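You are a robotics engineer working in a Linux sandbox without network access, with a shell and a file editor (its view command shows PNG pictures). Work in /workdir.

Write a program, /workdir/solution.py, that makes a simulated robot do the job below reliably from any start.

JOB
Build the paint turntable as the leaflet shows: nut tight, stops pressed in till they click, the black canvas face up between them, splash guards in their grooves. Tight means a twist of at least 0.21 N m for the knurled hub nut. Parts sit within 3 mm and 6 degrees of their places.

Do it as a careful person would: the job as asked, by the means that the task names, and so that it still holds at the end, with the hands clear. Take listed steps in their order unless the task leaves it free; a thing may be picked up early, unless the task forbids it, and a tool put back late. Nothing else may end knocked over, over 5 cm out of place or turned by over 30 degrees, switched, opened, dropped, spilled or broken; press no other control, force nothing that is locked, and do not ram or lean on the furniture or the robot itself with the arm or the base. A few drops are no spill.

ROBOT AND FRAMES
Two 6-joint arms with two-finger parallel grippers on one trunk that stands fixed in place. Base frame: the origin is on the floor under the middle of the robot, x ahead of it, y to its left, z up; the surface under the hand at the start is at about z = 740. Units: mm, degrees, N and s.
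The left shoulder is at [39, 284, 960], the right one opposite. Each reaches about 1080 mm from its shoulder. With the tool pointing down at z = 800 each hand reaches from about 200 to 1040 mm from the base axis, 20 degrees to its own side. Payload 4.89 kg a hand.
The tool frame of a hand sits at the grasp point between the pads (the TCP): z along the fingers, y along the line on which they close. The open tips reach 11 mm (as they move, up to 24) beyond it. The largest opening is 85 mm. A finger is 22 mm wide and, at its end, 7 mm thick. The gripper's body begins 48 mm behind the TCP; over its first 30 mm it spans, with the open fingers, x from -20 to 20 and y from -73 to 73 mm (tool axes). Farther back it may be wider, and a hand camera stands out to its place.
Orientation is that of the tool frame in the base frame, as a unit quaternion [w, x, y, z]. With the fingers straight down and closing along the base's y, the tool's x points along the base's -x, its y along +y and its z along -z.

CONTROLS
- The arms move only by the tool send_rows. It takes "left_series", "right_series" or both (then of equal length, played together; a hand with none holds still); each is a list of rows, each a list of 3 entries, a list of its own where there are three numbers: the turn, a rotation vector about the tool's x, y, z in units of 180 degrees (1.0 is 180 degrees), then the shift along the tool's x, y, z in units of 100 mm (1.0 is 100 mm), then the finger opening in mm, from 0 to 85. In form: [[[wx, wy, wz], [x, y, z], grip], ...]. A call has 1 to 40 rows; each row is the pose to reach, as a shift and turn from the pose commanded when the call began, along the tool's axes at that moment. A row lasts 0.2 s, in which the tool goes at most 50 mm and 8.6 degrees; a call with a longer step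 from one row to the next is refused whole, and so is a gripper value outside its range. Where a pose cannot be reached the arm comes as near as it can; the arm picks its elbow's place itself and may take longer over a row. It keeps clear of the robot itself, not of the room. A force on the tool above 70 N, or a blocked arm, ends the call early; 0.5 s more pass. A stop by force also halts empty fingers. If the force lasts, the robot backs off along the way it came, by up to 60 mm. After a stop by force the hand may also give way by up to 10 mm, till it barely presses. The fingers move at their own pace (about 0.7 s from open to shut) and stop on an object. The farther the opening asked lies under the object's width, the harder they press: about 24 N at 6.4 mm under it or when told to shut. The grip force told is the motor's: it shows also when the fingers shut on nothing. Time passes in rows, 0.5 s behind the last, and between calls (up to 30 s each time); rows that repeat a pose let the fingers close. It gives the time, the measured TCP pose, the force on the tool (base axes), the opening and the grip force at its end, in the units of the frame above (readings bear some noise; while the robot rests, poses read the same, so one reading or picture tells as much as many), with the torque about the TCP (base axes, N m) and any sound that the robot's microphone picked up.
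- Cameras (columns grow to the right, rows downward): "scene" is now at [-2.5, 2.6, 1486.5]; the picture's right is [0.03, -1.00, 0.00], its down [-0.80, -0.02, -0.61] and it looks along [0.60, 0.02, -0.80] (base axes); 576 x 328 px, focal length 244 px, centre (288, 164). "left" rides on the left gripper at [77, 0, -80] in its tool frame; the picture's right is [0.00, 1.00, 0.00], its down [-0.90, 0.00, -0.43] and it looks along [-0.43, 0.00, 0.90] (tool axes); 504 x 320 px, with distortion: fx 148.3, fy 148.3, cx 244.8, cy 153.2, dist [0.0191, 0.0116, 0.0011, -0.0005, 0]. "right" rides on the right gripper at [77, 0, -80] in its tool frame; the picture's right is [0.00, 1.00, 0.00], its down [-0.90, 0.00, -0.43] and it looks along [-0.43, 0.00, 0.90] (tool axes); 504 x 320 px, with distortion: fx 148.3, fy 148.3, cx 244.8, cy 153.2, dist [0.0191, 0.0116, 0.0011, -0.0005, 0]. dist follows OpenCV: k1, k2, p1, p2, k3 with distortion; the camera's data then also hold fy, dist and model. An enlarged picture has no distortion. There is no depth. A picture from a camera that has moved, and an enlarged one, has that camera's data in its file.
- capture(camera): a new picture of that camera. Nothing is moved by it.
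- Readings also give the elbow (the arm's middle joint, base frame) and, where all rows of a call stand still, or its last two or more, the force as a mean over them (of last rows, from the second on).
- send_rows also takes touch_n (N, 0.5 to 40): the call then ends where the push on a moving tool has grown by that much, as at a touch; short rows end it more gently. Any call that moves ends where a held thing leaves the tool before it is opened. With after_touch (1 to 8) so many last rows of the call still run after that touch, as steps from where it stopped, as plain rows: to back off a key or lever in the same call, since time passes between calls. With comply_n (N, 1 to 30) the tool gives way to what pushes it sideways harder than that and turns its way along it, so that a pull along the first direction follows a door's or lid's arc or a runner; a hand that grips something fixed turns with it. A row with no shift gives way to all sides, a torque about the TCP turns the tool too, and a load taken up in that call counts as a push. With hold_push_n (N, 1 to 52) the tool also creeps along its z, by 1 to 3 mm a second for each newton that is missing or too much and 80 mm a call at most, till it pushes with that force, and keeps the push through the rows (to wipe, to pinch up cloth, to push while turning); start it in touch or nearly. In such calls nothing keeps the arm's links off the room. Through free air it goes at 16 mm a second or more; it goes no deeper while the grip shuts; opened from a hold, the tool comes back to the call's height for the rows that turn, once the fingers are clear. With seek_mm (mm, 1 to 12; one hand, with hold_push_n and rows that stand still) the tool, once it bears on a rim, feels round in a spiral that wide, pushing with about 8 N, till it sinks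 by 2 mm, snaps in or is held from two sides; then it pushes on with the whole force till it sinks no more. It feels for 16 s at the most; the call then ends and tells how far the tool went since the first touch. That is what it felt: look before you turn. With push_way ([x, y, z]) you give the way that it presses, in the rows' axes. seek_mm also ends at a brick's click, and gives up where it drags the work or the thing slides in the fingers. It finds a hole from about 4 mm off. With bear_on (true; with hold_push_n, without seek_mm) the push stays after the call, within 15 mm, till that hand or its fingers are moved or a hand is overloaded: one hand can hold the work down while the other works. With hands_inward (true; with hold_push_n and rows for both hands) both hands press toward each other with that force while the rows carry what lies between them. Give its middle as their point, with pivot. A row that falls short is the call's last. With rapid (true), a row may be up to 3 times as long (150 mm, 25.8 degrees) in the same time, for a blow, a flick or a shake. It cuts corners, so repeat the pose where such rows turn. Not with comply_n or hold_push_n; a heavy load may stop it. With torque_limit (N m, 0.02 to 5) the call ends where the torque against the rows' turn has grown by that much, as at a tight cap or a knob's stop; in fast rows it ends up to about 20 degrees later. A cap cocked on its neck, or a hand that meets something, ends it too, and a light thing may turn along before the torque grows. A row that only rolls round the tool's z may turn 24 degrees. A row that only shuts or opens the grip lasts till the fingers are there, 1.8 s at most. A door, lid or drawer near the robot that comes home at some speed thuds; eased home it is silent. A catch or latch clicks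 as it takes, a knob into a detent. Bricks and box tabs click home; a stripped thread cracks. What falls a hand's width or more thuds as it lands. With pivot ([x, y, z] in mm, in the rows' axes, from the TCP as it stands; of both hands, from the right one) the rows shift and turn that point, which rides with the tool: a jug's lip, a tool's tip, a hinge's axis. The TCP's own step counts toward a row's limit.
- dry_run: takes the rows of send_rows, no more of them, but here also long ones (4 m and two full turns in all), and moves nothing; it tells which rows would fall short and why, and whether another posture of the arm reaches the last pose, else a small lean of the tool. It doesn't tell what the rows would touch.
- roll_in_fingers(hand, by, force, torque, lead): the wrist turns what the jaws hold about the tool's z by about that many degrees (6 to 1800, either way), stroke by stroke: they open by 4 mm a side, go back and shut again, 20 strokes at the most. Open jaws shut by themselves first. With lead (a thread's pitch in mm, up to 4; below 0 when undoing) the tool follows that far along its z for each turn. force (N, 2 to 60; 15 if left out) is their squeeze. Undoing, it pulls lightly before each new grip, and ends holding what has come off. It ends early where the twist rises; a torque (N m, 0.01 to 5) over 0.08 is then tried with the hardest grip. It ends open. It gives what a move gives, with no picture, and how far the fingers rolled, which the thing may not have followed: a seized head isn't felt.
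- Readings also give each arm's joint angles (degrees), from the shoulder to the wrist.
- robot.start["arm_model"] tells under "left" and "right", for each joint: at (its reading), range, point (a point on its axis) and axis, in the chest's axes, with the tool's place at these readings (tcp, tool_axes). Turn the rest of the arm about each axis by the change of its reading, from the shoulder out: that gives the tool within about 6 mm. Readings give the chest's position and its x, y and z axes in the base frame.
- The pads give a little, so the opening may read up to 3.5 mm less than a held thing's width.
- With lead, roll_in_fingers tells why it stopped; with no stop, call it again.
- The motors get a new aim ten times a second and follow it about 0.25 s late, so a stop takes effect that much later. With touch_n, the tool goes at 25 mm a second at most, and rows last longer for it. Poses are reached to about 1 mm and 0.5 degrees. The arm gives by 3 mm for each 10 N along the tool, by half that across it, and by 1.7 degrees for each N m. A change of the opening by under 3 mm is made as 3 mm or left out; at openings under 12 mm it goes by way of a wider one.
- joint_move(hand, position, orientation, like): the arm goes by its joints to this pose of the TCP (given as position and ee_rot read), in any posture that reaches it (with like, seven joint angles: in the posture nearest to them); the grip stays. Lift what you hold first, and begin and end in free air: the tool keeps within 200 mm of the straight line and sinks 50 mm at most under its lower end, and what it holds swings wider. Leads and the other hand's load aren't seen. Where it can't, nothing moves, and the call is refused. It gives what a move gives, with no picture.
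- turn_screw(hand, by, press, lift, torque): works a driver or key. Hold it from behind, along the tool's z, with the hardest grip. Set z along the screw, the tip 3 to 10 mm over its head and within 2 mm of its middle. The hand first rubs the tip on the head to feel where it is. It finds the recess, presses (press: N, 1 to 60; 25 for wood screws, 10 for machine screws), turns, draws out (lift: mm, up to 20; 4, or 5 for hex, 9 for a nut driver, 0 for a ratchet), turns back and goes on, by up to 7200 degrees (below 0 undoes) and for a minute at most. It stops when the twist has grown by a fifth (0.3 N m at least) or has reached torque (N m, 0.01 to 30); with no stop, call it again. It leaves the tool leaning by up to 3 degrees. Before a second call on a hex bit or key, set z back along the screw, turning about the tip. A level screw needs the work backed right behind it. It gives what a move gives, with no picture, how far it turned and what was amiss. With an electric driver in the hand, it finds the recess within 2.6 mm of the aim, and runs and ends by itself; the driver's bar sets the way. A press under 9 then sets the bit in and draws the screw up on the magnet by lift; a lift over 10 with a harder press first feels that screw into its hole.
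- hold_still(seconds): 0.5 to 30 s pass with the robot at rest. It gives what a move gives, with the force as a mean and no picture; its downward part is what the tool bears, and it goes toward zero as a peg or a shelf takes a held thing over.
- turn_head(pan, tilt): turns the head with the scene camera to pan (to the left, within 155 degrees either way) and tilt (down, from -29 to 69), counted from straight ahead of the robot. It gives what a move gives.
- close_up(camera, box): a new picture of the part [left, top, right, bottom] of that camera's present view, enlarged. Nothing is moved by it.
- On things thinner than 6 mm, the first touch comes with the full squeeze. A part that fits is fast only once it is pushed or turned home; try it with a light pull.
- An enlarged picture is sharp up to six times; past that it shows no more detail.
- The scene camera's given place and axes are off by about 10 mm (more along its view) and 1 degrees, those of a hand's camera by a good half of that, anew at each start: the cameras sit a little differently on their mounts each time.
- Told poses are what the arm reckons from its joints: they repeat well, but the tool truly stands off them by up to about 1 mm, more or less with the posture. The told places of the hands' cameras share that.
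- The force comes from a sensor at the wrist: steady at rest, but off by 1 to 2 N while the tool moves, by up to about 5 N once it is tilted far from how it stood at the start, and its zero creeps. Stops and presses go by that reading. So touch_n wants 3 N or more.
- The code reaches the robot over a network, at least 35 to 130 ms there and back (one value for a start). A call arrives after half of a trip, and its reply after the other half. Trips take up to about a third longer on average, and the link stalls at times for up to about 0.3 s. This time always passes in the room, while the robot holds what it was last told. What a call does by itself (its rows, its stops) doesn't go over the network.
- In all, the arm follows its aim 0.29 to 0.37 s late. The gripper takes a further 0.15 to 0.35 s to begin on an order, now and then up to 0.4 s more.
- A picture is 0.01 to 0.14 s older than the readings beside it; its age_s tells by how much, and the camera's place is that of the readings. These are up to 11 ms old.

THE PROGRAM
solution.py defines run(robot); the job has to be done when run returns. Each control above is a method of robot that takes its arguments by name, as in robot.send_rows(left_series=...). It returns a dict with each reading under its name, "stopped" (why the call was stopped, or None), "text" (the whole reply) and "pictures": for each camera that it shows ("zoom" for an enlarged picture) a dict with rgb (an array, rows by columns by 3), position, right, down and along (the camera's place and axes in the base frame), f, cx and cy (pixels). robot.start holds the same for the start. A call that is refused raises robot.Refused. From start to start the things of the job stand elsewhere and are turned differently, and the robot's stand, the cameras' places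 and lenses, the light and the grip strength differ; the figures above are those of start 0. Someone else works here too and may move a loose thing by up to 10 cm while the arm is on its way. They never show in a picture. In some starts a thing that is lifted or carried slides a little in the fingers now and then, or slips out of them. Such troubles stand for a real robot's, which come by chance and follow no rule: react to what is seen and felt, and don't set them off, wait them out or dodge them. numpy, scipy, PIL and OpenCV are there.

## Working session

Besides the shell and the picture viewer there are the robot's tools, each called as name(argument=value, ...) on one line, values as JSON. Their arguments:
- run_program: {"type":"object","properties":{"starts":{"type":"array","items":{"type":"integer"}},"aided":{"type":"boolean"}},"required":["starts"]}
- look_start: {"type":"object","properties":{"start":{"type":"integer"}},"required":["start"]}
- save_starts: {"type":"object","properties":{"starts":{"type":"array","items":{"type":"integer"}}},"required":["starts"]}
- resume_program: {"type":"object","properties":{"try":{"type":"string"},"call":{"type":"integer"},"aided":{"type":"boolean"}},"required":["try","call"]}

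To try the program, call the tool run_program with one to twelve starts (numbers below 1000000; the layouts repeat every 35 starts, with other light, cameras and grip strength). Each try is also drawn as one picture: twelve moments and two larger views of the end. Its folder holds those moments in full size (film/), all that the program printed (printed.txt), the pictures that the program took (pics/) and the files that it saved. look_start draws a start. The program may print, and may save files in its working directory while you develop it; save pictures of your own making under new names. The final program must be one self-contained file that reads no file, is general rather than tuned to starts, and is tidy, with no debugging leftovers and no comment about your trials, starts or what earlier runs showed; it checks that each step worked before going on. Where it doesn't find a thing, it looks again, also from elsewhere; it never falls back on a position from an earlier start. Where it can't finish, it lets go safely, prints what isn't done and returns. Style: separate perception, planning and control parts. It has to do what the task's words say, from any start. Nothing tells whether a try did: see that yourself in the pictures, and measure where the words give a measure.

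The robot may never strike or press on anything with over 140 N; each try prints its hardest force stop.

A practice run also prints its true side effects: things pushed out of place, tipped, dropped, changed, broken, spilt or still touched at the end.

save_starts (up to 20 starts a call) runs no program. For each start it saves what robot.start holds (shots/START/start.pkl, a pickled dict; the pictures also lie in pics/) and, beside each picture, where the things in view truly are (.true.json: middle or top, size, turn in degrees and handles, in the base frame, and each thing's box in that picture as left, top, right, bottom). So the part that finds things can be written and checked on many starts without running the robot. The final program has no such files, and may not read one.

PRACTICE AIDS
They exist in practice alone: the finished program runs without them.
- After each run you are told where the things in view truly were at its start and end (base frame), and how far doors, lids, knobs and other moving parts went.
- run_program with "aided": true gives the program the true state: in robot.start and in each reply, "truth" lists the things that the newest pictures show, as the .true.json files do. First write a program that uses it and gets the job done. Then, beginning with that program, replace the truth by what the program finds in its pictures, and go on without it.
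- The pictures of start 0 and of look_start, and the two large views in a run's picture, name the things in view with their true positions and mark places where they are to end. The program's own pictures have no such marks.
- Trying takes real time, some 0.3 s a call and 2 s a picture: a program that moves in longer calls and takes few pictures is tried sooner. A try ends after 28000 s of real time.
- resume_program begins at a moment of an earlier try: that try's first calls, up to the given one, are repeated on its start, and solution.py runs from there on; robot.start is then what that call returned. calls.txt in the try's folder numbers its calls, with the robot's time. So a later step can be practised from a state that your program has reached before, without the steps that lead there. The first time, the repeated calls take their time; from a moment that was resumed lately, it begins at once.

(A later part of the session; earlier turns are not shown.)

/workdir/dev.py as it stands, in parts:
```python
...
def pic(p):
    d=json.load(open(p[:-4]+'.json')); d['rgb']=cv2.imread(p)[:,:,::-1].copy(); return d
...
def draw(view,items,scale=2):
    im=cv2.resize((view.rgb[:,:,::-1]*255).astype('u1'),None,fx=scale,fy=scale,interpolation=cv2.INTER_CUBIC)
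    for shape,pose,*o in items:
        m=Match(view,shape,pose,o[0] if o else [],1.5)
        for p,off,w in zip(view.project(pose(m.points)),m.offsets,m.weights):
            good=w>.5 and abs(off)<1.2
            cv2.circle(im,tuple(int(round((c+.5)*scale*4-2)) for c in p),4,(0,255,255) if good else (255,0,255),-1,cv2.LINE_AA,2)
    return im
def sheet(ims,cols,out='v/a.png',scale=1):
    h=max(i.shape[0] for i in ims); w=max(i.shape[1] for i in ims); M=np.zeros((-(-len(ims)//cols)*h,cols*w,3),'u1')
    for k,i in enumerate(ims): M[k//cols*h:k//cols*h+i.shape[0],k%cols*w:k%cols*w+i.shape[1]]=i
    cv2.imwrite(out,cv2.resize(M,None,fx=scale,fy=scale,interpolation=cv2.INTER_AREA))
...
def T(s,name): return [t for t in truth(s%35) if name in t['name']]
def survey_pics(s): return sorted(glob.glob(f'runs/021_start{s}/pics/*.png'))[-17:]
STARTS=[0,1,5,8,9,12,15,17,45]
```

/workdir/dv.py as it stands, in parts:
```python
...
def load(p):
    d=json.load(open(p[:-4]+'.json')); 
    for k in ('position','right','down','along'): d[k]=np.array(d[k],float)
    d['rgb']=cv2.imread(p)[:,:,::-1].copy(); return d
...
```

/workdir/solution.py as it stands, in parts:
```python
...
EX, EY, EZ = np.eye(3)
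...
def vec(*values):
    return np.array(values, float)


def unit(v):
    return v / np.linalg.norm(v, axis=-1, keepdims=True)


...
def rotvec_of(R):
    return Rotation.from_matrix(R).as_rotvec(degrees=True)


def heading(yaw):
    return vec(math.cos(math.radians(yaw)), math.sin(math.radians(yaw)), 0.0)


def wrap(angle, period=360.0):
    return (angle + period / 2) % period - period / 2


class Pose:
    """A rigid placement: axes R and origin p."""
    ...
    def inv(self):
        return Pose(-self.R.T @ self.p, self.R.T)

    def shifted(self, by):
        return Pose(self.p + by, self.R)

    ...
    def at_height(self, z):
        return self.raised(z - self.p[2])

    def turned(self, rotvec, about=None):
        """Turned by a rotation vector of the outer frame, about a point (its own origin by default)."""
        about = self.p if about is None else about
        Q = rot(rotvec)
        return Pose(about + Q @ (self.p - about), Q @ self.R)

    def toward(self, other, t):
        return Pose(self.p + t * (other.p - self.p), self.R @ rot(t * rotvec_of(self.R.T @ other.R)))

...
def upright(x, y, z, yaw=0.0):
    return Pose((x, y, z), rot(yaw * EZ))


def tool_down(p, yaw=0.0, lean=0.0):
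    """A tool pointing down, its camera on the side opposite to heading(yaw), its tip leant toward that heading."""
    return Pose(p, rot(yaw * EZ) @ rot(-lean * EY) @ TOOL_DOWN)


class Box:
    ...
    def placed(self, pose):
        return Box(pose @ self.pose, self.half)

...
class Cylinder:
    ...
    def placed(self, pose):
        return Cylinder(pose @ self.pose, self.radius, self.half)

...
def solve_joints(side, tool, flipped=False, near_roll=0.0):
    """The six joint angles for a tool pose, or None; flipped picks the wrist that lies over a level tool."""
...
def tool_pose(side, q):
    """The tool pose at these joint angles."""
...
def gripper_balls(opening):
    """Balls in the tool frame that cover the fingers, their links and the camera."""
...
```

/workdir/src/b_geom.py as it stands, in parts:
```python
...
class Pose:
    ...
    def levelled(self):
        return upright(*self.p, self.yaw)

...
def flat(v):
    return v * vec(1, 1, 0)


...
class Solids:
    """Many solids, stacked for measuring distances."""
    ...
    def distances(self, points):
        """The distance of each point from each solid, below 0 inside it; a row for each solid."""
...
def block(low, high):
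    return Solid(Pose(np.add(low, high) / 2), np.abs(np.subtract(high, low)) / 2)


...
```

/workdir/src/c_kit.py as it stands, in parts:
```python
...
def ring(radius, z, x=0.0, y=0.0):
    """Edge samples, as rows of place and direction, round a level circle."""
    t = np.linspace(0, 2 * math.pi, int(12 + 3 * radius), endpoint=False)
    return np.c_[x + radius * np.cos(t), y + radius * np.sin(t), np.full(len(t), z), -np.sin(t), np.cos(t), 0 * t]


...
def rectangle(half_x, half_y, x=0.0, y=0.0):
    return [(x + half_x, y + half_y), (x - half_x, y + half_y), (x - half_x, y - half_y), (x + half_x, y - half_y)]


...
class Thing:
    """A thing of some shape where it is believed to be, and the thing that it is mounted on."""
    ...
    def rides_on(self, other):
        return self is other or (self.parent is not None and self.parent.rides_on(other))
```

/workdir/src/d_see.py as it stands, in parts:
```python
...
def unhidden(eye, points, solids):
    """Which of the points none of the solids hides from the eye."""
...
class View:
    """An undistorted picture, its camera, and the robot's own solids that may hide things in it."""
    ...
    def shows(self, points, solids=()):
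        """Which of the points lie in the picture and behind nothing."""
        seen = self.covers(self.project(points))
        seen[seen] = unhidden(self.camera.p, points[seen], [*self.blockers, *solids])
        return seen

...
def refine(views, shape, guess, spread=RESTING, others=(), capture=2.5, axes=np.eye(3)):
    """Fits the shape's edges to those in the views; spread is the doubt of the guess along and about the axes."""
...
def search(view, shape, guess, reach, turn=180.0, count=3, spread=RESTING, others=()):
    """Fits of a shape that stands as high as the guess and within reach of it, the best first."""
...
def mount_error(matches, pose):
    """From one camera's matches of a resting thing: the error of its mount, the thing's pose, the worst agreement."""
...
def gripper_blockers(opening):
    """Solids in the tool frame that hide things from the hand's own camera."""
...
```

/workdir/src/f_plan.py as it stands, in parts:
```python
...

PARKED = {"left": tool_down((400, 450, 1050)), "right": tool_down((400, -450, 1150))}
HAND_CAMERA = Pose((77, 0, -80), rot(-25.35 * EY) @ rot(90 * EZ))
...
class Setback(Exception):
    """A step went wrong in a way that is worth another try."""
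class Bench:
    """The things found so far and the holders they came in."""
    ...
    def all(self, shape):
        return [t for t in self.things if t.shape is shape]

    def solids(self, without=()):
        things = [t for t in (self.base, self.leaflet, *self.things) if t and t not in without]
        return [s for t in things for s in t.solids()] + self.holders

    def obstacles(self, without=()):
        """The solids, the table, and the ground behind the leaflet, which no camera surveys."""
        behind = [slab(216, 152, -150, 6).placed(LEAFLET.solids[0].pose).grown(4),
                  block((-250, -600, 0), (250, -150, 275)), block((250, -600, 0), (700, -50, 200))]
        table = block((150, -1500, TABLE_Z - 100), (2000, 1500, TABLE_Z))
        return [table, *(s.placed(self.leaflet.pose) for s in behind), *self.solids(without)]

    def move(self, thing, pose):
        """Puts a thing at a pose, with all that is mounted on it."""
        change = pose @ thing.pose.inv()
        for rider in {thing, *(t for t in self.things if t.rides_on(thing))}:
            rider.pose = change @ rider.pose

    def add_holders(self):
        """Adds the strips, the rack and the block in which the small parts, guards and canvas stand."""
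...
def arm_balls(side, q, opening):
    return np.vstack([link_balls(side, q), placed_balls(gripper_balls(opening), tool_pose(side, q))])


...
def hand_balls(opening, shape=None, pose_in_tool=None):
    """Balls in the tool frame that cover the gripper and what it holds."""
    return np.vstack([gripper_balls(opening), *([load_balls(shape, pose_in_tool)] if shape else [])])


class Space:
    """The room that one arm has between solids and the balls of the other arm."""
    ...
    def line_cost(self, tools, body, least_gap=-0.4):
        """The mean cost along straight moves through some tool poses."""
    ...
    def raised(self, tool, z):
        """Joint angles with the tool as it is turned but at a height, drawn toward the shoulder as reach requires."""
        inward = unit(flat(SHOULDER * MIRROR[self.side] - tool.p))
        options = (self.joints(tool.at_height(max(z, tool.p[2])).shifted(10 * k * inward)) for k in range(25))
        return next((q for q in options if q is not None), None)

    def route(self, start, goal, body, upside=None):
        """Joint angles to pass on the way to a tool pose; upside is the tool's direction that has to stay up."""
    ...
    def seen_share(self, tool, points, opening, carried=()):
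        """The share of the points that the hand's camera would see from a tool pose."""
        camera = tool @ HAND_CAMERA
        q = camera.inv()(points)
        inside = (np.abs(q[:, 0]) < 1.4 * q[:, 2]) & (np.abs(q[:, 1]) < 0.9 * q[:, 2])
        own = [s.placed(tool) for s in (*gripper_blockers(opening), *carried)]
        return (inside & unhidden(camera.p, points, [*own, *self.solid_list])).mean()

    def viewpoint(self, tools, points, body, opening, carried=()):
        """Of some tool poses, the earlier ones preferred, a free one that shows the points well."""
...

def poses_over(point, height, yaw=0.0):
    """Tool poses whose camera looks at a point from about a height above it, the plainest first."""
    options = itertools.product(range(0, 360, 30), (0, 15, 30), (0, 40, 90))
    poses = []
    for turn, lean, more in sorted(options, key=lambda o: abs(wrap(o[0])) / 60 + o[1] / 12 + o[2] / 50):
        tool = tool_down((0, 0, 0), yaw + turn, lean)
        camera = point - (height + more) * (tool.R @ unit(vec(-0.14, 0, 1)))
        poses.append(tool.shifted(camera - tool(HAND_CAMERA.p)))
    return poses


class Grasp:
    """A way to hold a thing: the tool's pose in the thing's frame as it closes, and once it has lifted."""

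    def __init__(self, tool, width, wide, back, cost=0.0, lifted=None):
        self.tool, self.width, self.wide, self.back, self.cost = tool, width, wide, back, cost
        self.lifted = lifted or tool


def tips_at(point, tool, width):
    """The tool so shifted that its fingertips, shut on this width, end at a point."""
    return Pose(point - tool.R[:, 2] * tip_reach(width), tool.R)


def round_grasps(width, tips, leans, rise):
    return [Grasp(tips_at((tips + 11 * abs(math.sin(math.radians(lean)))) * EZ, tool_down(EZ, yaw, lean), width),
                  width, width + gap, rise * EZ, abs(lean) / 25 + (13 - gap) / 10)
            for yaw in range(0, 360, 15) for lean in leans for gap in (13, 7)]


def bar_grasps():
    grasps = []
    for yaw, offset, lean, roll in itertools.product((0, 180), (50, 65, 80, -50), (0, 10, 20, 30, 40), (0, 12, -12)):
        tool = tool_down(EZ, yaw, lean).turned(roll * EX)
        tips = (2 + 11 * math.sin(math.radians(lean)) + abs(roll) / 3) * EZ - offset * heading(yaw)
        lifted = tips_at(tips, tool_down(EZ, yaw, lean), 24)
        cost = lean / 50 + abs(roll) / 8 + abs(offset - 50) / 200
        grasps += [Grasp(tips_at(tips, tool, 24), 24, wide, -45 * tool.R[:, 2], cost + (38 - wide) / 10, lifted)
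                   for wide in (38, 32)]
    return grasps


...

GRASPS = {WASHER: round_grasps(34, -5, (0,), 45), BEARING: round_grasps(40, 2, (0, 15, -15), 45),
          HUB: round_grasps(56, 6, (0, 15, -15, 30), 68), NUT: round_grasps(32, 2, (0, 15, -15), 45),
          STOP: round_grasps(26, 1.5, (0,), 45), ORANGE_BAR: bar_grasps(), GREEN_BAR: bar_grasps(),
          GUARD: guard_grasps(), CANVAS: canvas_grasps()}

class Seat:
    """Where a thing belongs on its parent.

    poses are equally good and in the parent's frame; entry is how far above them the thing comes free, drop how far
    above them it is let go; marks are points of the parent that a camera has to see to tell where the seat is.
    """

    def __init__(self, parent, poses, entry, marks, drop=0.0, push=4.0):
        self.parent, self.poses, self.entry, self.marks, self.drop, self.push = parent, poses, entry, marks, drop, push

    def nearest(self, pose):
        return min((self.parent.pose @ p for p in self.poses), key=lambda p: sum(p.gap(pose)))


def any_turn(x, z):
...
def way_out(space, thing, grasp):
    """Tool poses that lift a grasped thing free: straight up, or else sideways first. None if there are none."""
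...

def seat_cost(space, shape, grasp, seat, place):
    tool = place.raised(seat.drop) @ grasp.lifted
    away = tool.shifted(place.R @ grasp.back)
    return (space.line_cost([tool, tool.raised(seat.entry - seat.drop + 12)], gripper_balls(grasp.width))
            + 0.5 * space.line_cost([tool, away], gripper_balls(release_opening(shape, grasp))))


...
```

```bash
cd /workdir && python - <<'EOF'
s=open('src/f_plan.py').read()
s=s.replace('''PARKED = {"left": tool_down((400, 450, 1050)), "right": tool_down((400, -450, 1150))}''','''PARKED = {"left": tool_down((340, 510, 1100)), "right": tool_down((340, -510, 1150))}
OTHER = {"left": "right", "right": "left"}''')
s=s.replace('''def poses_over(point, height, yaw=0.0):
    """Tool poses whose camera looks at a point from about a height above it, the plainest first."""
    options = itertools.product(range(0, 360, 30), (0, 15, 30), (0, 40, 90))
    poses = []
    for turn, lean, more in sorted(options, key=lambda o: abs(wrap(o[0])) / 60 + o[1] / 12 + o[2] / 50):
        tool = tool_down((0, 0, 0), yaw + turn, lean)
        camera = point - (height + more) * (tool.R @ unit(vec(-0.14, 0, 1)))
''','''def poses_facing(point, distance, yaw=0.0, lean=0.0):
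    """Tool poses whose camera looks at a point from about this distance, turn and lean, the closest to these first."""
    options = itertools.product(range(-180, 180, 30), (0, 12, 24, 36), (0, 40, 90))
    poses = []
    for turn, more_lean, farther in sorted(options, key=lambda o: abs(o[0]) / 60 + o[1] / 12 + o[2] / 50):
        tool = tool_down((0, 0, 0), yaw + turn, lean + more_lean)
        camera = point - (distance + farther) * (tool.R @ unit(vec(-0.14, 0, 1)))
''')
s=s.replace('''    """A way to hold a thing: the tool's pose in the thing's frame as it closes, and once it has lifted."""

    def __init__(self, tool, width, wide, back, cost=0.0, lifted=None):
        self.tool, self.width, self.wide, self.back, self.cost = tool, width, wide, back, cost
        self.lifted = lifted or tool
''','''    """A way to hold a thing: the tool's pose in the thing's frame as it closes and once it has lifted.

    The hand comes from back, opened to wide; drop is how far over a floor the thing is let go, for the fingertips' sake.
    """

    def __init__(self, tool, width, wide, back, cost=0.0, lifted=None, drop=0.0):
        self.tool, self.width, self.wide, self.back, self.cost = tool, width, wide, back, cost
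        self.lifted, self.drop = lifted or tool, drop
        self.release = min(wide, width + 11)
''')
a=s.index('def round_grasps'); b=s.index('def bar_grasps')
s=s[:a]+'''def round_grasps(width, tips, leans, rise):
    """Across a round thing, the fingertips this high over its foot."""
    grasps = []
    for yaw, lean, gap in itertools.product(range(0, 360, 15), leans, (13, 7)):
        corner = 11 * abs(math.sin(math.radians(lean)))
        height = tips + corner if tips > 0 else tips
        grasps.append(Grasp(tips_at(height * EZ, tool_down(EZ, yaw, lean), width), width, width + gap, rise * EZ,
                            abs(lean) / 25 + (13 - gap) / 10, drop=max(0.0, 1 + corner - height) * (tips < 0)))
    return grasps


'''+s[b:]
s=s.replace("round_grasps(34, -5, (0,), 45)","round_grasps(34, -5, (0, 8, 16), 45)")
a=s.index('class Seat:'); b=s.index('    def nearest')
s=s[:a]+'''class Seat:
    """Where a thing belongs on its parent.

    The poses are equally good and in the parent's frame; entry is how far above them the thing comes free;
    marks are points of the parent that a camera has to see to tell where the seat is.
    """

    def __init__(self, parent, poses, entry, marks):
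        self.parent, self.poses, self.entry, self.marks = parent, poses, entry, marks

    def places(self):
        return [self.parent.pose @ p for p in self.poses]

'''+s[b:]
s=s.replace("return min((self.parent.pose @ p for p in self.poses), key","return min(self.places(), key")
a=s.index('def seat_cost')
s=s[:a]+'''def best_place(space, grasp, places, entry):
    """The cost of the least cramped of some places for a thing in this grasp, and that place."""
    shut, options = gripper_balls(grasp.width), [(math.inf, 0)]
    tools = [place.raised(grasp.drop) @ grasp.lifted for place in places]
    rough = [space.cost(tool, shut) for tool in tools]
    for k in (k for k in np.argsort(rough)[:3] if rough[k] < math.inf):
        away = tools[k].shifted(places[k].R @ grasp.back)
        options.append((space.line_cost([tools[k], tools[k].raised(entry + 12 - grasp.drop)], shut)
                        + 0.5 * space.line_cost([tools[k], away], gripper_balls(grasp.release)), k))
    cost, k = min(options)
    return cost, places[k]


def grasp_plans(spaces, thing, places, entry):
    """Ways (space, grasp, place) to move a thing to one of some places with one grasp, the best first."""
    options, plans = [], []
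    for (space, bias), grasp in itertools.product(spaces, GRASPS[thing.shape]):
        cost = space.cost(thing.pose @ grasp.tool, gripper_balls(grasp.wide))
        if cost < math.inf:
            options.append((cost + bias + grasp.cost, len(options), space, grasp))
    for cost, rank, space, grasp in sorted(options):
        tool = thing.pose @ grasp.tool
        hover = tool.shifted(thing.pose.R @ grasp.back)
        cost += 0.5 * space.line_cost([tool, hover], gripper_balls(grasp.wide))
        if cost < math.inf:
            place_cost, place = best_place(space, grasp, places, entry)
            if place_cost < math.inf and way_out(space, thing, grasp):
                cost += 1.5 * (1 - space.seen_share(hover, thing.pose(thing.shape.core), grasp.wide))
                plans.append((cost + place_cost, rank, space, grasp, place))
        if len(plans) >= 14:
            break
    return [plan[2:] for plan in sorted(plans)]


'''
s=s.replace("block((250, -600, 0), (700, -50, 200))]","block((325, -600, 0), (700, -45, 200))]")
open('src/f_plan.py','w').write(s)
EOF
cat > src/g_control.py <<'EOF'
# ======================================================================================
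# Control: the hands
# ======================================================================================

class Slipped(Setback):
    """The held thing has left the fingers."""


class Link:
    """The robot's calls and its latest readings."""

    def __init__(self, robot):
        self.robot, self.readings = robot, dict(robot.start)

    def call(self, name, **arguments):
        try:
            reply = getattr(self.robot, name)(**arguments)
        except self.robot.Refused as refusal:
            raise Setback(f"{name} was refused: {refusal}") from refusal
        self.readings.update(reply)
        return reply

    def enlarge(self, camera, lens, place, points, margin):
        """A picture from a camera at a place, enlarged to show some points with a margin in mm round them."""
        q = place.inv()(points)
        depth, size = np.maximum(q[:, 2:], 30), vec(*lens["rgb"].shape[1::-1])
        pixels = vec(lens["cx"], lens["cy"]) + lens["f"] * q[:, :2] / depth
        pad = 1.25 * margin * lens["f"] / depth
        low, high = np.clip((pixels - pad).min(axis=0), 0, size), np.clip((pixels + pad).max(axis=0), 0, size)
        half = size / 2 * np.clip(((high - low) / size).max(), 1 / 6, 0.9)
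        middle = np.clip((low + high) / 2, half + 0.01, size - half - 0.01)
        return self.call("close_up", camera=camera, box=[*map(float, middle - half), *map(float, middle + half)])[
            "pictures"]["zoom"]


def paced(path, step, turn):
    """Poses along path(t) for t up to 1, eased in and out, at most step and turn apart."""
    fine = np.linspace(0, 1, 25)
    poses = [path(t) for t in fine]
    length = np.cumsum([0, *(1e-6 + (a.gap(b) / vec(step, turn)).max() for a, b in zip(poses, poses[1:]))])
    u = np.linspace(0, 1, 1 + math.ceil(1.5 * length[-1]))[1:]
    return [path(t) for t in np.interp((3 - 2 * u) * u * u * length[-1], length, fine)]


class Hand:
    """One arm with its gripper and camera. load is the thing it holds, hold that thing's pose in the tool frame."""

    def __init__(self, link, side):
        self.link, self.side, self.lens = link, side, link.readings["pictures"][side]
        self.grip, self.mount, self.brightness = 85.0, Pose(), None
        self.load = self.hold = None

    def reading(self, name):
        return self.link.readings[f"{self.side}_{name}"]

    @property
    def pose(self):
        w, x, y, z = self.reading("ee_rot")
        return Pose(self.reading("position"), Rotation.from_quat([x, y, z, w]).as_matrix())

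    @property
    def joints(self):
        read = np.delete(self.reading("joint angles"), 2)
        solved = solve_joints(self.side, self.pose, near_roll=read[5])
        return solved if solved is not None and np.abs(solved - read).max() < 8 else read

    @property
    def width(self):
        return float(np.clip(self.reading("gripper_width"), 0, 85))

    def balls(self):
        """Balls in the tool frame that cover the gripper, as it is and as it is told to be, and its load."""
        if self.load:
            return hand_balls(round(self.width), self.load.shape, self.hold)
        return np.vstack([gripper_balls(opening) for opening in {round(self.width), round(self.grip)}])

    def rows(self, poses):
        here = self.pose.inv()
        return [[(rotvec_of(d.R) / 180).tolist(), (d.p / 100).tolist(), float(self.grip)]
                for d in (here @ pose for pose in poses)]

    def play(self, poses, **options):
        """Moves through the poses, a row each. Tells whether a touch that was asked for ended the move."""
        while poses:
            here = self.pose
            count = next((k for k, pose in enumerate(poses[:40]) if here.gap(pose)[1] > 165), 40)
            if np.any(here.gap(poses[0]) > vec(49, 8.4)):
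                poses, count = paced(lambda t: here.toward(poses[0], t), 20, 4) + poses[1:], 1
            stopped = self.link.call("send_rows", **{f"{self.side}_series": self.rows(poses[:count])}, **options)["stopped"]
            poses = poses[count:]
            if self.load:
                self.load.pose = self.pose @ self.hold
            if stopped and "left the tool" in stopped:
                self.load = None
                raise Slipped(f"what the {self.side} hand held slipped out")
            if stopped and "as much as was asked" in stopped:
                return True
            if stopped:
                raise Setback(stopped)
        return False

    def legs(self, poses, step, turn):
        ends = [self.pose, *poses]
        return [p for a, b in zip(ends, poses) for p in paced(functools.partial(a.toward, b), step, turn)]

    def go(self, *poses, step=30.0, turn=6.0):
        """Moves in straight lines."""
        self.play(self.legs(poses, step, turn))

    def sweep(self, stations, step, turn):
        """Moves by way of some joint angles."""
        poses = []
        for a, b in zip([self.joints, *stations], stations):
            poses += paced(lambda t: tool_pose(self.side, a + t * (b - a)), step, turn)
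        self.play(poses)

    def settle(self, pose, within_mm=0.35, within_degrees=0.2):
        """Moves to a pose nearby and corrects what the arm fell short of it."""
        for _ in range(4):
            if np.all(self.pose.gap(pose) < vec(within_mm, within_degrees)):
                return
            self.go(pose)
        if np.any(self.pose.gap(pose) > vec(3, 2)):
            raise Setback(f"the {self.side} hand does not get to {pose.p.round()}")

    def feel(self, pose, force, step=4.0):
        """Moves toward a pose till something pushes back; gives the way that was left, 0 without a touch."""
        here = self.pose
        count = 1 + int(max(here.gap(pose) / vec(step, 4.0)))
        touched = self.play([here.toward(pose, (k + 1) / count) for k in range(count)], touch_n=force)
        return max(0.0, (pose.p - self.pose.p) @ unit(pose.p - here.p)) if touched else 0.0

    def jaws(self, opening):
        self.grip = opening
        self.play([self.pose])

    def let_go(self, opening):
        self.load = None
        self.jaws(opening)

    def blockers(self):
        return [s.placed(self.pose) for s in gripper_blockers(self.width)]

    def look(self, points, margin):
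        picture = self.link.enlarge(self.side, self.lens, self.pose @ HAND_CAMERA @ self.mount, points, margin)
        return View(picture, self.mount, self.blockers(), self.brightness)


class Rig:
    """Both hands, moving among the things on the bench."""

    def __init__(self, robot):
        self.link, self.bench = Link(robot), Bench()
        self.hands = {side: Hand(self.link, side) for side in OTHER}

    def space(self, hand, without=(), other_at=None):
        """The room of a hand, with the other one where it is or, if given, at another pose."""
        other = self.hands[OTHER[hand.side]]
        q = other.joints if other_at is None else solve_joints(other.side, other_at)
        return Space(hand.side, self.bench.obstacles([hand.load, *without]), arm_balls(other.side, q, round(other.width)))

    def space_alone(self, hand, without=()):
        return self.space(hand, without, PARKED[OTHER[hand.side]])

    def travel(self, hand, goal):
        if np.all(hand.pose.gap(goal) < vec(2, 1)):
            return
        upside = hand.hold.R[:, 2] if hand.load else None
        stations = self.space(hand).route(hand.joints, goal, hand.balls(), upside)
        hand.sweep(stations, *((28, 4) if hand.load and hand.load.shape is CANVAS else (44, 7.8)))
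        hand.settle(goal, 2.5, 1.2)

    def park(self, hand):
        self.travel(hand, PARKED[hand.side])

    def give_room(self, hand):
        """Parks the other hand."""
        self.park(self.hands[OTHER[hand.side]])

    def move_to_see(self, hand, tools, points, without=()):
        """Moves to the best of some tool poses for a view of the points."""
        carried = [s.placed(hand.hold) for s in hand.load.shape.solids] if hand.load else []
        space = self.space(hand)
        space.solid_list = self.bench.solids([hand.load, *without]) + self.hands[OTHER[hand.side]].blockers()
        self.travel(hand, space.viewpoint(tools, points, hand.balls(), hand.width if hand.load else hand.grip, carried))

    def play_both(self, poses):
        """Moves both hands together through their poses; gives the reply."""
        reply = self.link.call("send_rows", **{f"{side}_series": self.hands[side].rows(poses[side]) for side in poses})
        if reply["stopped"]:
            raise Setback(reply["stopped"])
        return reply


EOF
cat > src/h_look.py <<'EOF'
# ======================================================================================
# Perception with the moving cameras
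# ======================================================================================

# how many there are of each part, and how high over the table each stands in its holder
STOCK = {GUARD: (4, 6), CANVAS: (1, 40), ORANGE_BAR: (1, 0), GREEN_BAR: (1, 0), HUB: (1, 0), STOP: (4, 14),
         WASHER: (2, 18), BEARING: (1, 0), NUT: (1, 0)}
FOUND, CONFIRMED = 0.6, 0.48
SPINDLE_TIP, STUD_TIP = ring(5, SPINDLE_TOP)[::4, :3], ring(5, STUD_TOP)[::4, :3]
HEIGHT_FREE = vec(FREE, FREE, 5.0, 1.5, 1.5, FREE)


class Missing(Exception):
    """Something that the job needs cannot be found or done."""


def best(fits):
    return max(fits, key=lambda fit: fit.merit, default=None)


class Lookout:
    """Finds the things, and keeps what the bench knows of them true."""

    def __init__(self, rig):
        self.rig, self.bench, self.link = rig, rig.bench, rig.link

    def look(self, hand, points, margin):
        view = hand.look(points, margin)
        view.blockers += self.rig.hands[OTHER[hand.side]].blockers()
        return view

    def overview(self):
        """Finds the base and the leaflet roughly with the head's camera."""
        rough, found = vec(FREE, FREE, 15, 1.5, 1.5, FREE), {}
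        for pan, tilt in ((-8, 48), (-28, 48), (12, 48), (-8, 36), (-8, 60)):
            self.link.call("turn_head", pan=pan, tilt=tilt)
            lens = self.link.call("capture", camera="scene")["pictures"]["scene"]
            camera = View(lens).camera
            middle = camera.p + camera.R[:, 2] * (TABLE_Z - camera.p[2]) / camera.R[2, 2]
            view = View(self.link.enlarge("scene", lens, camera, middle[None] + 60 * EZ, 270))
            for shape, turn in ((BASE, 45), (LEAFLET, 20)):
                fit = best(search(view, shape, upright(*middle), 420, turn, 3, rough))
                if shape not in found and fit and fit.merit > FOUND and fit.shown > 0.7:
                    found[shape] = Thing(shape, fit.pose.levelled().at_height(TABLE_Z))
            if len(found) == 2:
                self.bench.base, self.bench.leaflet = found[BASE], found[LEAFLET]
                return
        raise Missing("the base or the leaflet is not to be seen")

    def calibrate(self, hand):
        """Learns how the hand's camera sits on its mount, from views of the bare base from afar and from near."""
        base = self.bench.base
        self.rig.give_room(hand)
        hand.grip = 85.0
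        for _ in range(4):
            try:
                far = [self.view_base(hand, yaw) for yaw in (0, -90)]
                hand.mount, pose, agreement = mount_error(far, base.pose)
                base.pose = pose.levelled().at_height(TABLE_Z)
                near = [self.view_spindle(hand, yaw) for yaw in (-110, -20, 70)]
                mount, pose, agreement = mount_error(far + near, base.pose)
                if agreement > 0.7:
                    hand.mount, base.pose = mount, pose.levelled().at_height(TABLE_Z)
                    return
            except Setback as setback:
                print(f"calibrating again: {setback}")
            hand.mount = Pose()
        raise Missing(f"the {hand.side} camera's views of the base do not agree")

    def view_base(self, hand, yaw):
        base = self.bench.base
        corners = base.pose(np.array([(*c, POST_TOP) for c in rectangle(125, 125)]))
        for margin, reach in ((15, 45), (110, 140), (110, 140)):
            self.rig.move_to_see(hand, poses_facing(base.pose.p, 365, yaw)[:12], corners[:, :] + EZ)
            view = self.look(hand, corners, margin)
            fit = best(f for dz in range(-28, 29, 8) for f in search(view, BASE, base.pose.raised(dz), reach,
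                                                                     reach / 5, 1, UNSURE))
            if fit and fit.merit > FOUND:
                moved = np.linalg.norm(flat(fit.pose.p - base.pose.p))
                base.pose = fit.pose.levelled().at_height(TABLE_Z)
                if moved < 45 and margin < 50:
                    hand.brightness = view.brightness
                    return fit.matches[0]
                return self.view_base(hand, yaw)
        raise Setback("the base is not where it was seen")

    def view_spindle(self, hand, yaw):
        base = self.bench.base
        self.rig.travel(hand, tool_down(base.pose.p + 10 * heading(yaw) + 125 * EZ, yaw))
        view = self.look(hand, base.pose(SPINDLE_TIP), 12)
        fit = refine([view], BASE, base.pose, vec(5, 5, 0.5, 0.01, 0.01, 0.01))
        if fit.support < 0.7:
            raise Setback("the spindle is not where it was seen")
        return fit.matches[0]

    def measure_leaflet(self, hand):
        leaflet = self.bench.leaflet
        board = leaflet.pose(LEAFLET.edges[::6, :3])
        for distance, turn in ((470, 0), (520, 20), (520, -20)):
            tools = poses_facing(board.mean(axis=0), distance, leaflet.pose.yaw - 90 + turn, 48)
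            self.rig.move_to_see(hand, tools[:12], board + 5 * leaflet.pose.R[:, 1])
            fit = best(search(self.look(hand, board, 35), LEAFLET, leaflet.pose, 45, 6, 2, others=self.bench.base.solids()))
            if fit and fit.merit > CONFIRMED:
                leaflet.pose = fit.pose.levelled().at_height(TABLE_Z)
                return
        raise Missing("the leaflet is not where the head's camera saw it")

    def bench_views(self, hand):
        """Views of the table, one after the other: before and behind the base first, then all round it."""
        spots = [(-295, -40), (300, -40), (0, 120), (-295, -250), (-295, 130), (300, 130), (300, -200), (0, -100)]
        for yaw, (x, y) in itertools.product((0, -60), spots):
            point = self.bench.base.pose.p + vec(x, y, 0)
            area = point + np.array([(*c, 1) for c in rectangle(150, 200)])
            try:
                self.rig.move_to_see(hand, poses_facing(point, 350, yaw), point[None] + 130 * EZ)
            except Setback:
                continue
            yield self.look(hand, area, 0), point

    def sightings(self, view, shape, near, floor, reach, but=None):
        """Fits that could be a thing of this shape which is not yet known, or is the one thing left out."""
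        others = self.bench.solids([but])
        fits = search(view, shape, upright(*near[:2], floor), reach, count=2 + STOCK[shape][0], others=others)
        return [fit for fit in fits if fit.merit > FOUND and fit.shown > 0.5]

    def is_vacant(self, shape, pose, but=None):
        known = [s for t in (self.bench.base, self.bench.leaflet, *self.bench.things) if t is not but for s in t.solids()]
        inner = np.vstack([shape.spots, shape.core]) - 0.8 * EZ
        return Solids(known).distances(pose(inner)).min() > -0.5

    def take_stock(self, hand):
        """Finds all parts of the kit, looking from more and more places till none is missing."""
        seen = []

        def missing():
            return [shape for shape, (count, _) in STOCK.items() if len(self.bench.all(shape)) < count]

        for number, (view, point) in enumerate(self.bench_views(hand)):
            seen += [(fit, shape) for shape in missing()
                     for fit in self.sightings(view, shape, point, TABLE_Z + STOCK[shape][1], 340)]
            if number >= 2:
                for fit, shape in sorted(seen, key=lambda s: -s[0].merit * min(1.0, s[0].shown / 0.85)):
                    pose = fit.pose.levelled().at_height(TABLE_Z + STOCK[shape][1])
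                    if shape in missing() and self.is_vacant(shape, pose) and self.is_in_sight(fit, shape):
                        self.bench.things.append(Thing(shape, pose))
                if not missing():
                    self.bench.add_holders()
                    return
        raise Missing("not found: " + ", ".join(shape.name for shape in missing()))

    def is_in_sight(self, fit, shape):
        return fit.matches[0].view.shows(fit.pose(shape.spots), self.bench.solids()).mean() > 0.4

    def sight(self, hand, thing, marks=None, spread=RESTING, reach=10.0, turn=8.0):
        """A fit of a thing near where it is believed to be, from where the hand is; None if it is not there."""
        points = thing.pose(thing.shape.edges[::3, :3] if marks is None else marks)
        others = self.bench.solids([thing])
        camera = (hand.pose @ HAND_CAMERA).p
        plain = unhidden(camera, points, hand.blockers())
        view = self.look(hand, points[plain] if plain.sum() > 3 else points, reach)
        fit = refine([view], thing.shape, thing.pose, spread, others)
        if fit.merit < 0.7:
            fit = best([fit, *search(view, thing.shape, thing.pose, reach, turn, 2, spread, others)])
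        return fit if fit.merit > CONFIRMED else None

    def update(self, hand, thing, marks=None, spread=RESTING, reach=10.0, turn=8.0):
        """Corrects the place of a thing that stands level; tells whether it was seen."""
        fit = self.sight(hand, thing, marks, spread, reach, turn)
        if fit:
            self.bench.move(thing, fit.pose.levelled().at_height(thing.pose.p[2]))
        return bool(fit)

    def find_base(self, hand):
        """Looks for the base from above, after it was not where it had been."""
        base = self.bench.base
        for yaw in (0, -90, 60):
            corners = base.pose(np.array([(*c, POST_TOP + 1) for c in rectangle(125, 125)]))
            self.rig.move_to_see(hand, poses_facing(base.pose.p, 365, yaw), corners)
            others = self.bench.solids([base, *(t for t in self.bench.things if t.rides_on(base))])
            fit = best(search(self.look(hand, corners, 100), BASE, base.pose, 140, 45, 3, RESTING, others))
            if fit and fit.support > CONFIRMED:
                self.bench.move(base, fit.pose.levelled().at_height(TABLE_Z))
                return
        raise Missing("the base is gone")

    def find_again(self, hand, thing):
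        """Looks for a part round its last place, then all over the bench."""
        last, base = thing.pose.p.copy(), self.bench.base
        thing.parent, hand.grip = None, 85.0

        def views():
            for yaw in (0, -90, 90):
                point = vec(*last[:2], TABLE_Z)
                self.rig.move_to_see(hand, poses_facing(point, 300, yaw), point[None] + 120 * EZ, [thing])
                yield self.look(hand, point[None], 135), point
            yield from self.bench_views(hand)

        floors = {TABLE_Z, TABLE_Z + PLATE_TOP, TABLE_Z + STOCK[thing.shape][1]}
        for view, point in views():
            fits = []
            for floor in floors:
                for fit in self.sightings(view, thing.shape, point, floor, 280, thing):
                    on_base = np.abs(base.pose.inv()(fit.pose.p)[:2]).max() < 134
                    if on_base == (floor == TABLE_Z + PLATE_TOP) and self.is_vacant(thing.shape, fit.pose, thing):
                        fits.append((fit.merit, floor, fit.pose))
            if fits:
                _, floor, pose = max(fits, key=lambda f: f[0])
                thing.pose = pose.levelled().at_height(floor)
                return
        raise Missing(f"the {thing.shape.name} is gone or lies so that it cannot be taken")

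    def measure_load(self, hand):
        """Measures how the held thing sits in the fingers."""
        thing, tool = hand.load, hand.pose
        points = thing.pose(thing.shape.crest[:, :3])
        near = np.linalg.norm(points - tool.p, axis=1) < {GUARD: 110, ORANGE_BAR: 100, GREEN_BAR: 100}.get(thing.shape, 60)
        view = self.look(hand, points[near], 8)
        spread = vec(4.0, 0.4, 2.0, 0.3, 4.0, 3.0 if thing.shape is HUB else 0.5)
        fit = refine([view], thing.shape, thing.pose, spread, (), 2.0, tool.R)
        if fit.merit < 0.65:
            guesses = (thing.pose.turned(tilt * tool.R[:, 1], tool(20 * EZ)).shifted(tool.R @ vec(x, 0, z))
                       for tilt in (0, 6, -6, 14, -14) for x in (0, 3, -3) for z in (0, 3, 7))
            fit = best([fit, *(refine([view], thing.shape, g, spread, (), 2.5, tool.R) for g in guesses)])
        if fit.merit < CONFIRMED:
            raise Setback(f"the {thing.shape.name} does not sit in the fingers as it should")
        thing.pose, hand.hold = fit.pose, tool.inv() @ fit.pose


EOF
cat > dev_tail.py <<'EOF'
def run(robot):
    rig=Rig(robot); look=Lookout(rig); L,R=rig.hands['left'],rig.hands['right']
    np.set_printoptions(precision=2,suppress=True,linewidth=160)
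    for h in (R,L):
        h.go(h.pose.at_height(max(1130,h.pose.p[2])))
        h.sweep([solve_joints(h.side,PARKED[h.side])],44,7.8)
    look.overview(); b=rig.bench; print('rough',b.base.pose.p,b.base.pose.yaw,b.leaflet.pose.p,b.leaflet.pose.yaw)
    look.calibrate(L); print('cal',L.mount.p,rotvec_of(L.mount.R),b.base.pose.p,b.base.pose.yaw)
    try: look.measure_leaflet(L); print('leaflet',b.leaflet.pose.p,b.leaflet.pose.yaw)
    except Missing as e: print(e)
    P=b.leaflet.pose
    for p,d,yaw,lean in (((330,-100,80),450,-90,45),((330,-150,80),400,-50,35),((-220,-150,100),400,-90,30),((0,-300,200),450,-90,30)):
        try: rig.move_to_see(L,poses_facing(P(p),d,yaw,lean),P(p)[None]+150*EZ); L.look(P(p)[None],200)
        except Setback as e: print(e)
    look.take_stock(L); print([(t.shape.name[:5],*t.pose.p[:2].round().tolist()) for t in b.things])
    look.calibrate(R); print('cal',R.mount.p,rotvec_of(R.mount.R),b.base.pose.p,b.base.pose.yaw, rig.link.readings['time_s'])
EOF
cat src/*.py dev_tail.py > solution.py; python -c "import solution"; cat > t8.py <<'EOF'
exec(open('dev.py').read())
for s in STARTS:
    sc=View(pic(survey_pics(s)[1])); t=T(s,'primed')[0]['centre']; t0=time.time()
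    f=search(sc,LEAFLET,upright(680,-100,740),420,20,3,vec(50,50,15,1.5,1.5,50))
    print(s,[((x.pose.p-vec(t[0]-1025,t[1]-20,0)).round(),round(x.pose.yaw,1),round(x.support,2),round(x.colour,2),round(x.shown,2)) for x in f[:2]],'%.1f'%(time.time()-t0))
    if s==9: sheet([draw(sc,[(LEAFLET,f[0].pose)])],1)
EOF
python t8.py
```

```text
0 [(array([ 891., -156.,  735.]), -5.9, 0.44, 0.94, np.float64(0.86)), (array([671., 233., 737.]), -2.3, 0.21, 1.0, np.float64(1.0))] 1.5
1 [(array([822., 255., 733.]), 0.5, 0.35, 1.0, np.float64(1.0)), (array([548., 244., 745.]), -1.3, 0.24, 1.0, np.float64(0.9))] 1.2
5 [(array([ 803., -287.,  738.]), 3.9, 0.33, 0.87, np.float64(0.86)), (array([915., 237., 735.]), -0.5, 0.25, 1.0, np.float64(0.79))] 1.7
8 [(array([ 793., -277.,  729.]), -2.7, 0.6, 0.95, np.float64(1.0)), (array([712., 217., 733.]), -1.2, 0.42, 1.0, np.float64(1.0))] 1.4
9 [(array([663., 191., 742.]), -0.6, 0.5, 1.0, np.float64(1.0)), (array([ 836., -275.,  742.]), -6.5, 0.42, 0.86, np.float64(0.88))] 1.3
12 [(array([ 705., -242.,  725.]), 0.2, 0.96, 0.79, np.float64(1.0)), (array([629., 139., 743.]), 0.6, 0.5, 0.76, np.float64(1.0))] 1.6
15 [(array([ 770., -271.,  729.]), -2.5, 0.6, 0.85, np.float64(1.0)), (array([1003., -395.,  742.]), -10.3, 0.45, 0.85, np.float64(0.87))] 1.3
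17 [(array([ 887., -253.,  745.]), -0.1, 0.59, 0.86, np.float64(0.84)), (array([749., 221., 736.]), 0.2, 0.33, 1.0, np.float64(1.0))] 1.4
45 [(array([845., 223., 737.]), 0.0, 0.52, 1.0, np.float64(1.0)), (array([569., 268., 732.]), 0.3, 0.36, 1.0, np.float64(0.97))] 1.5
```

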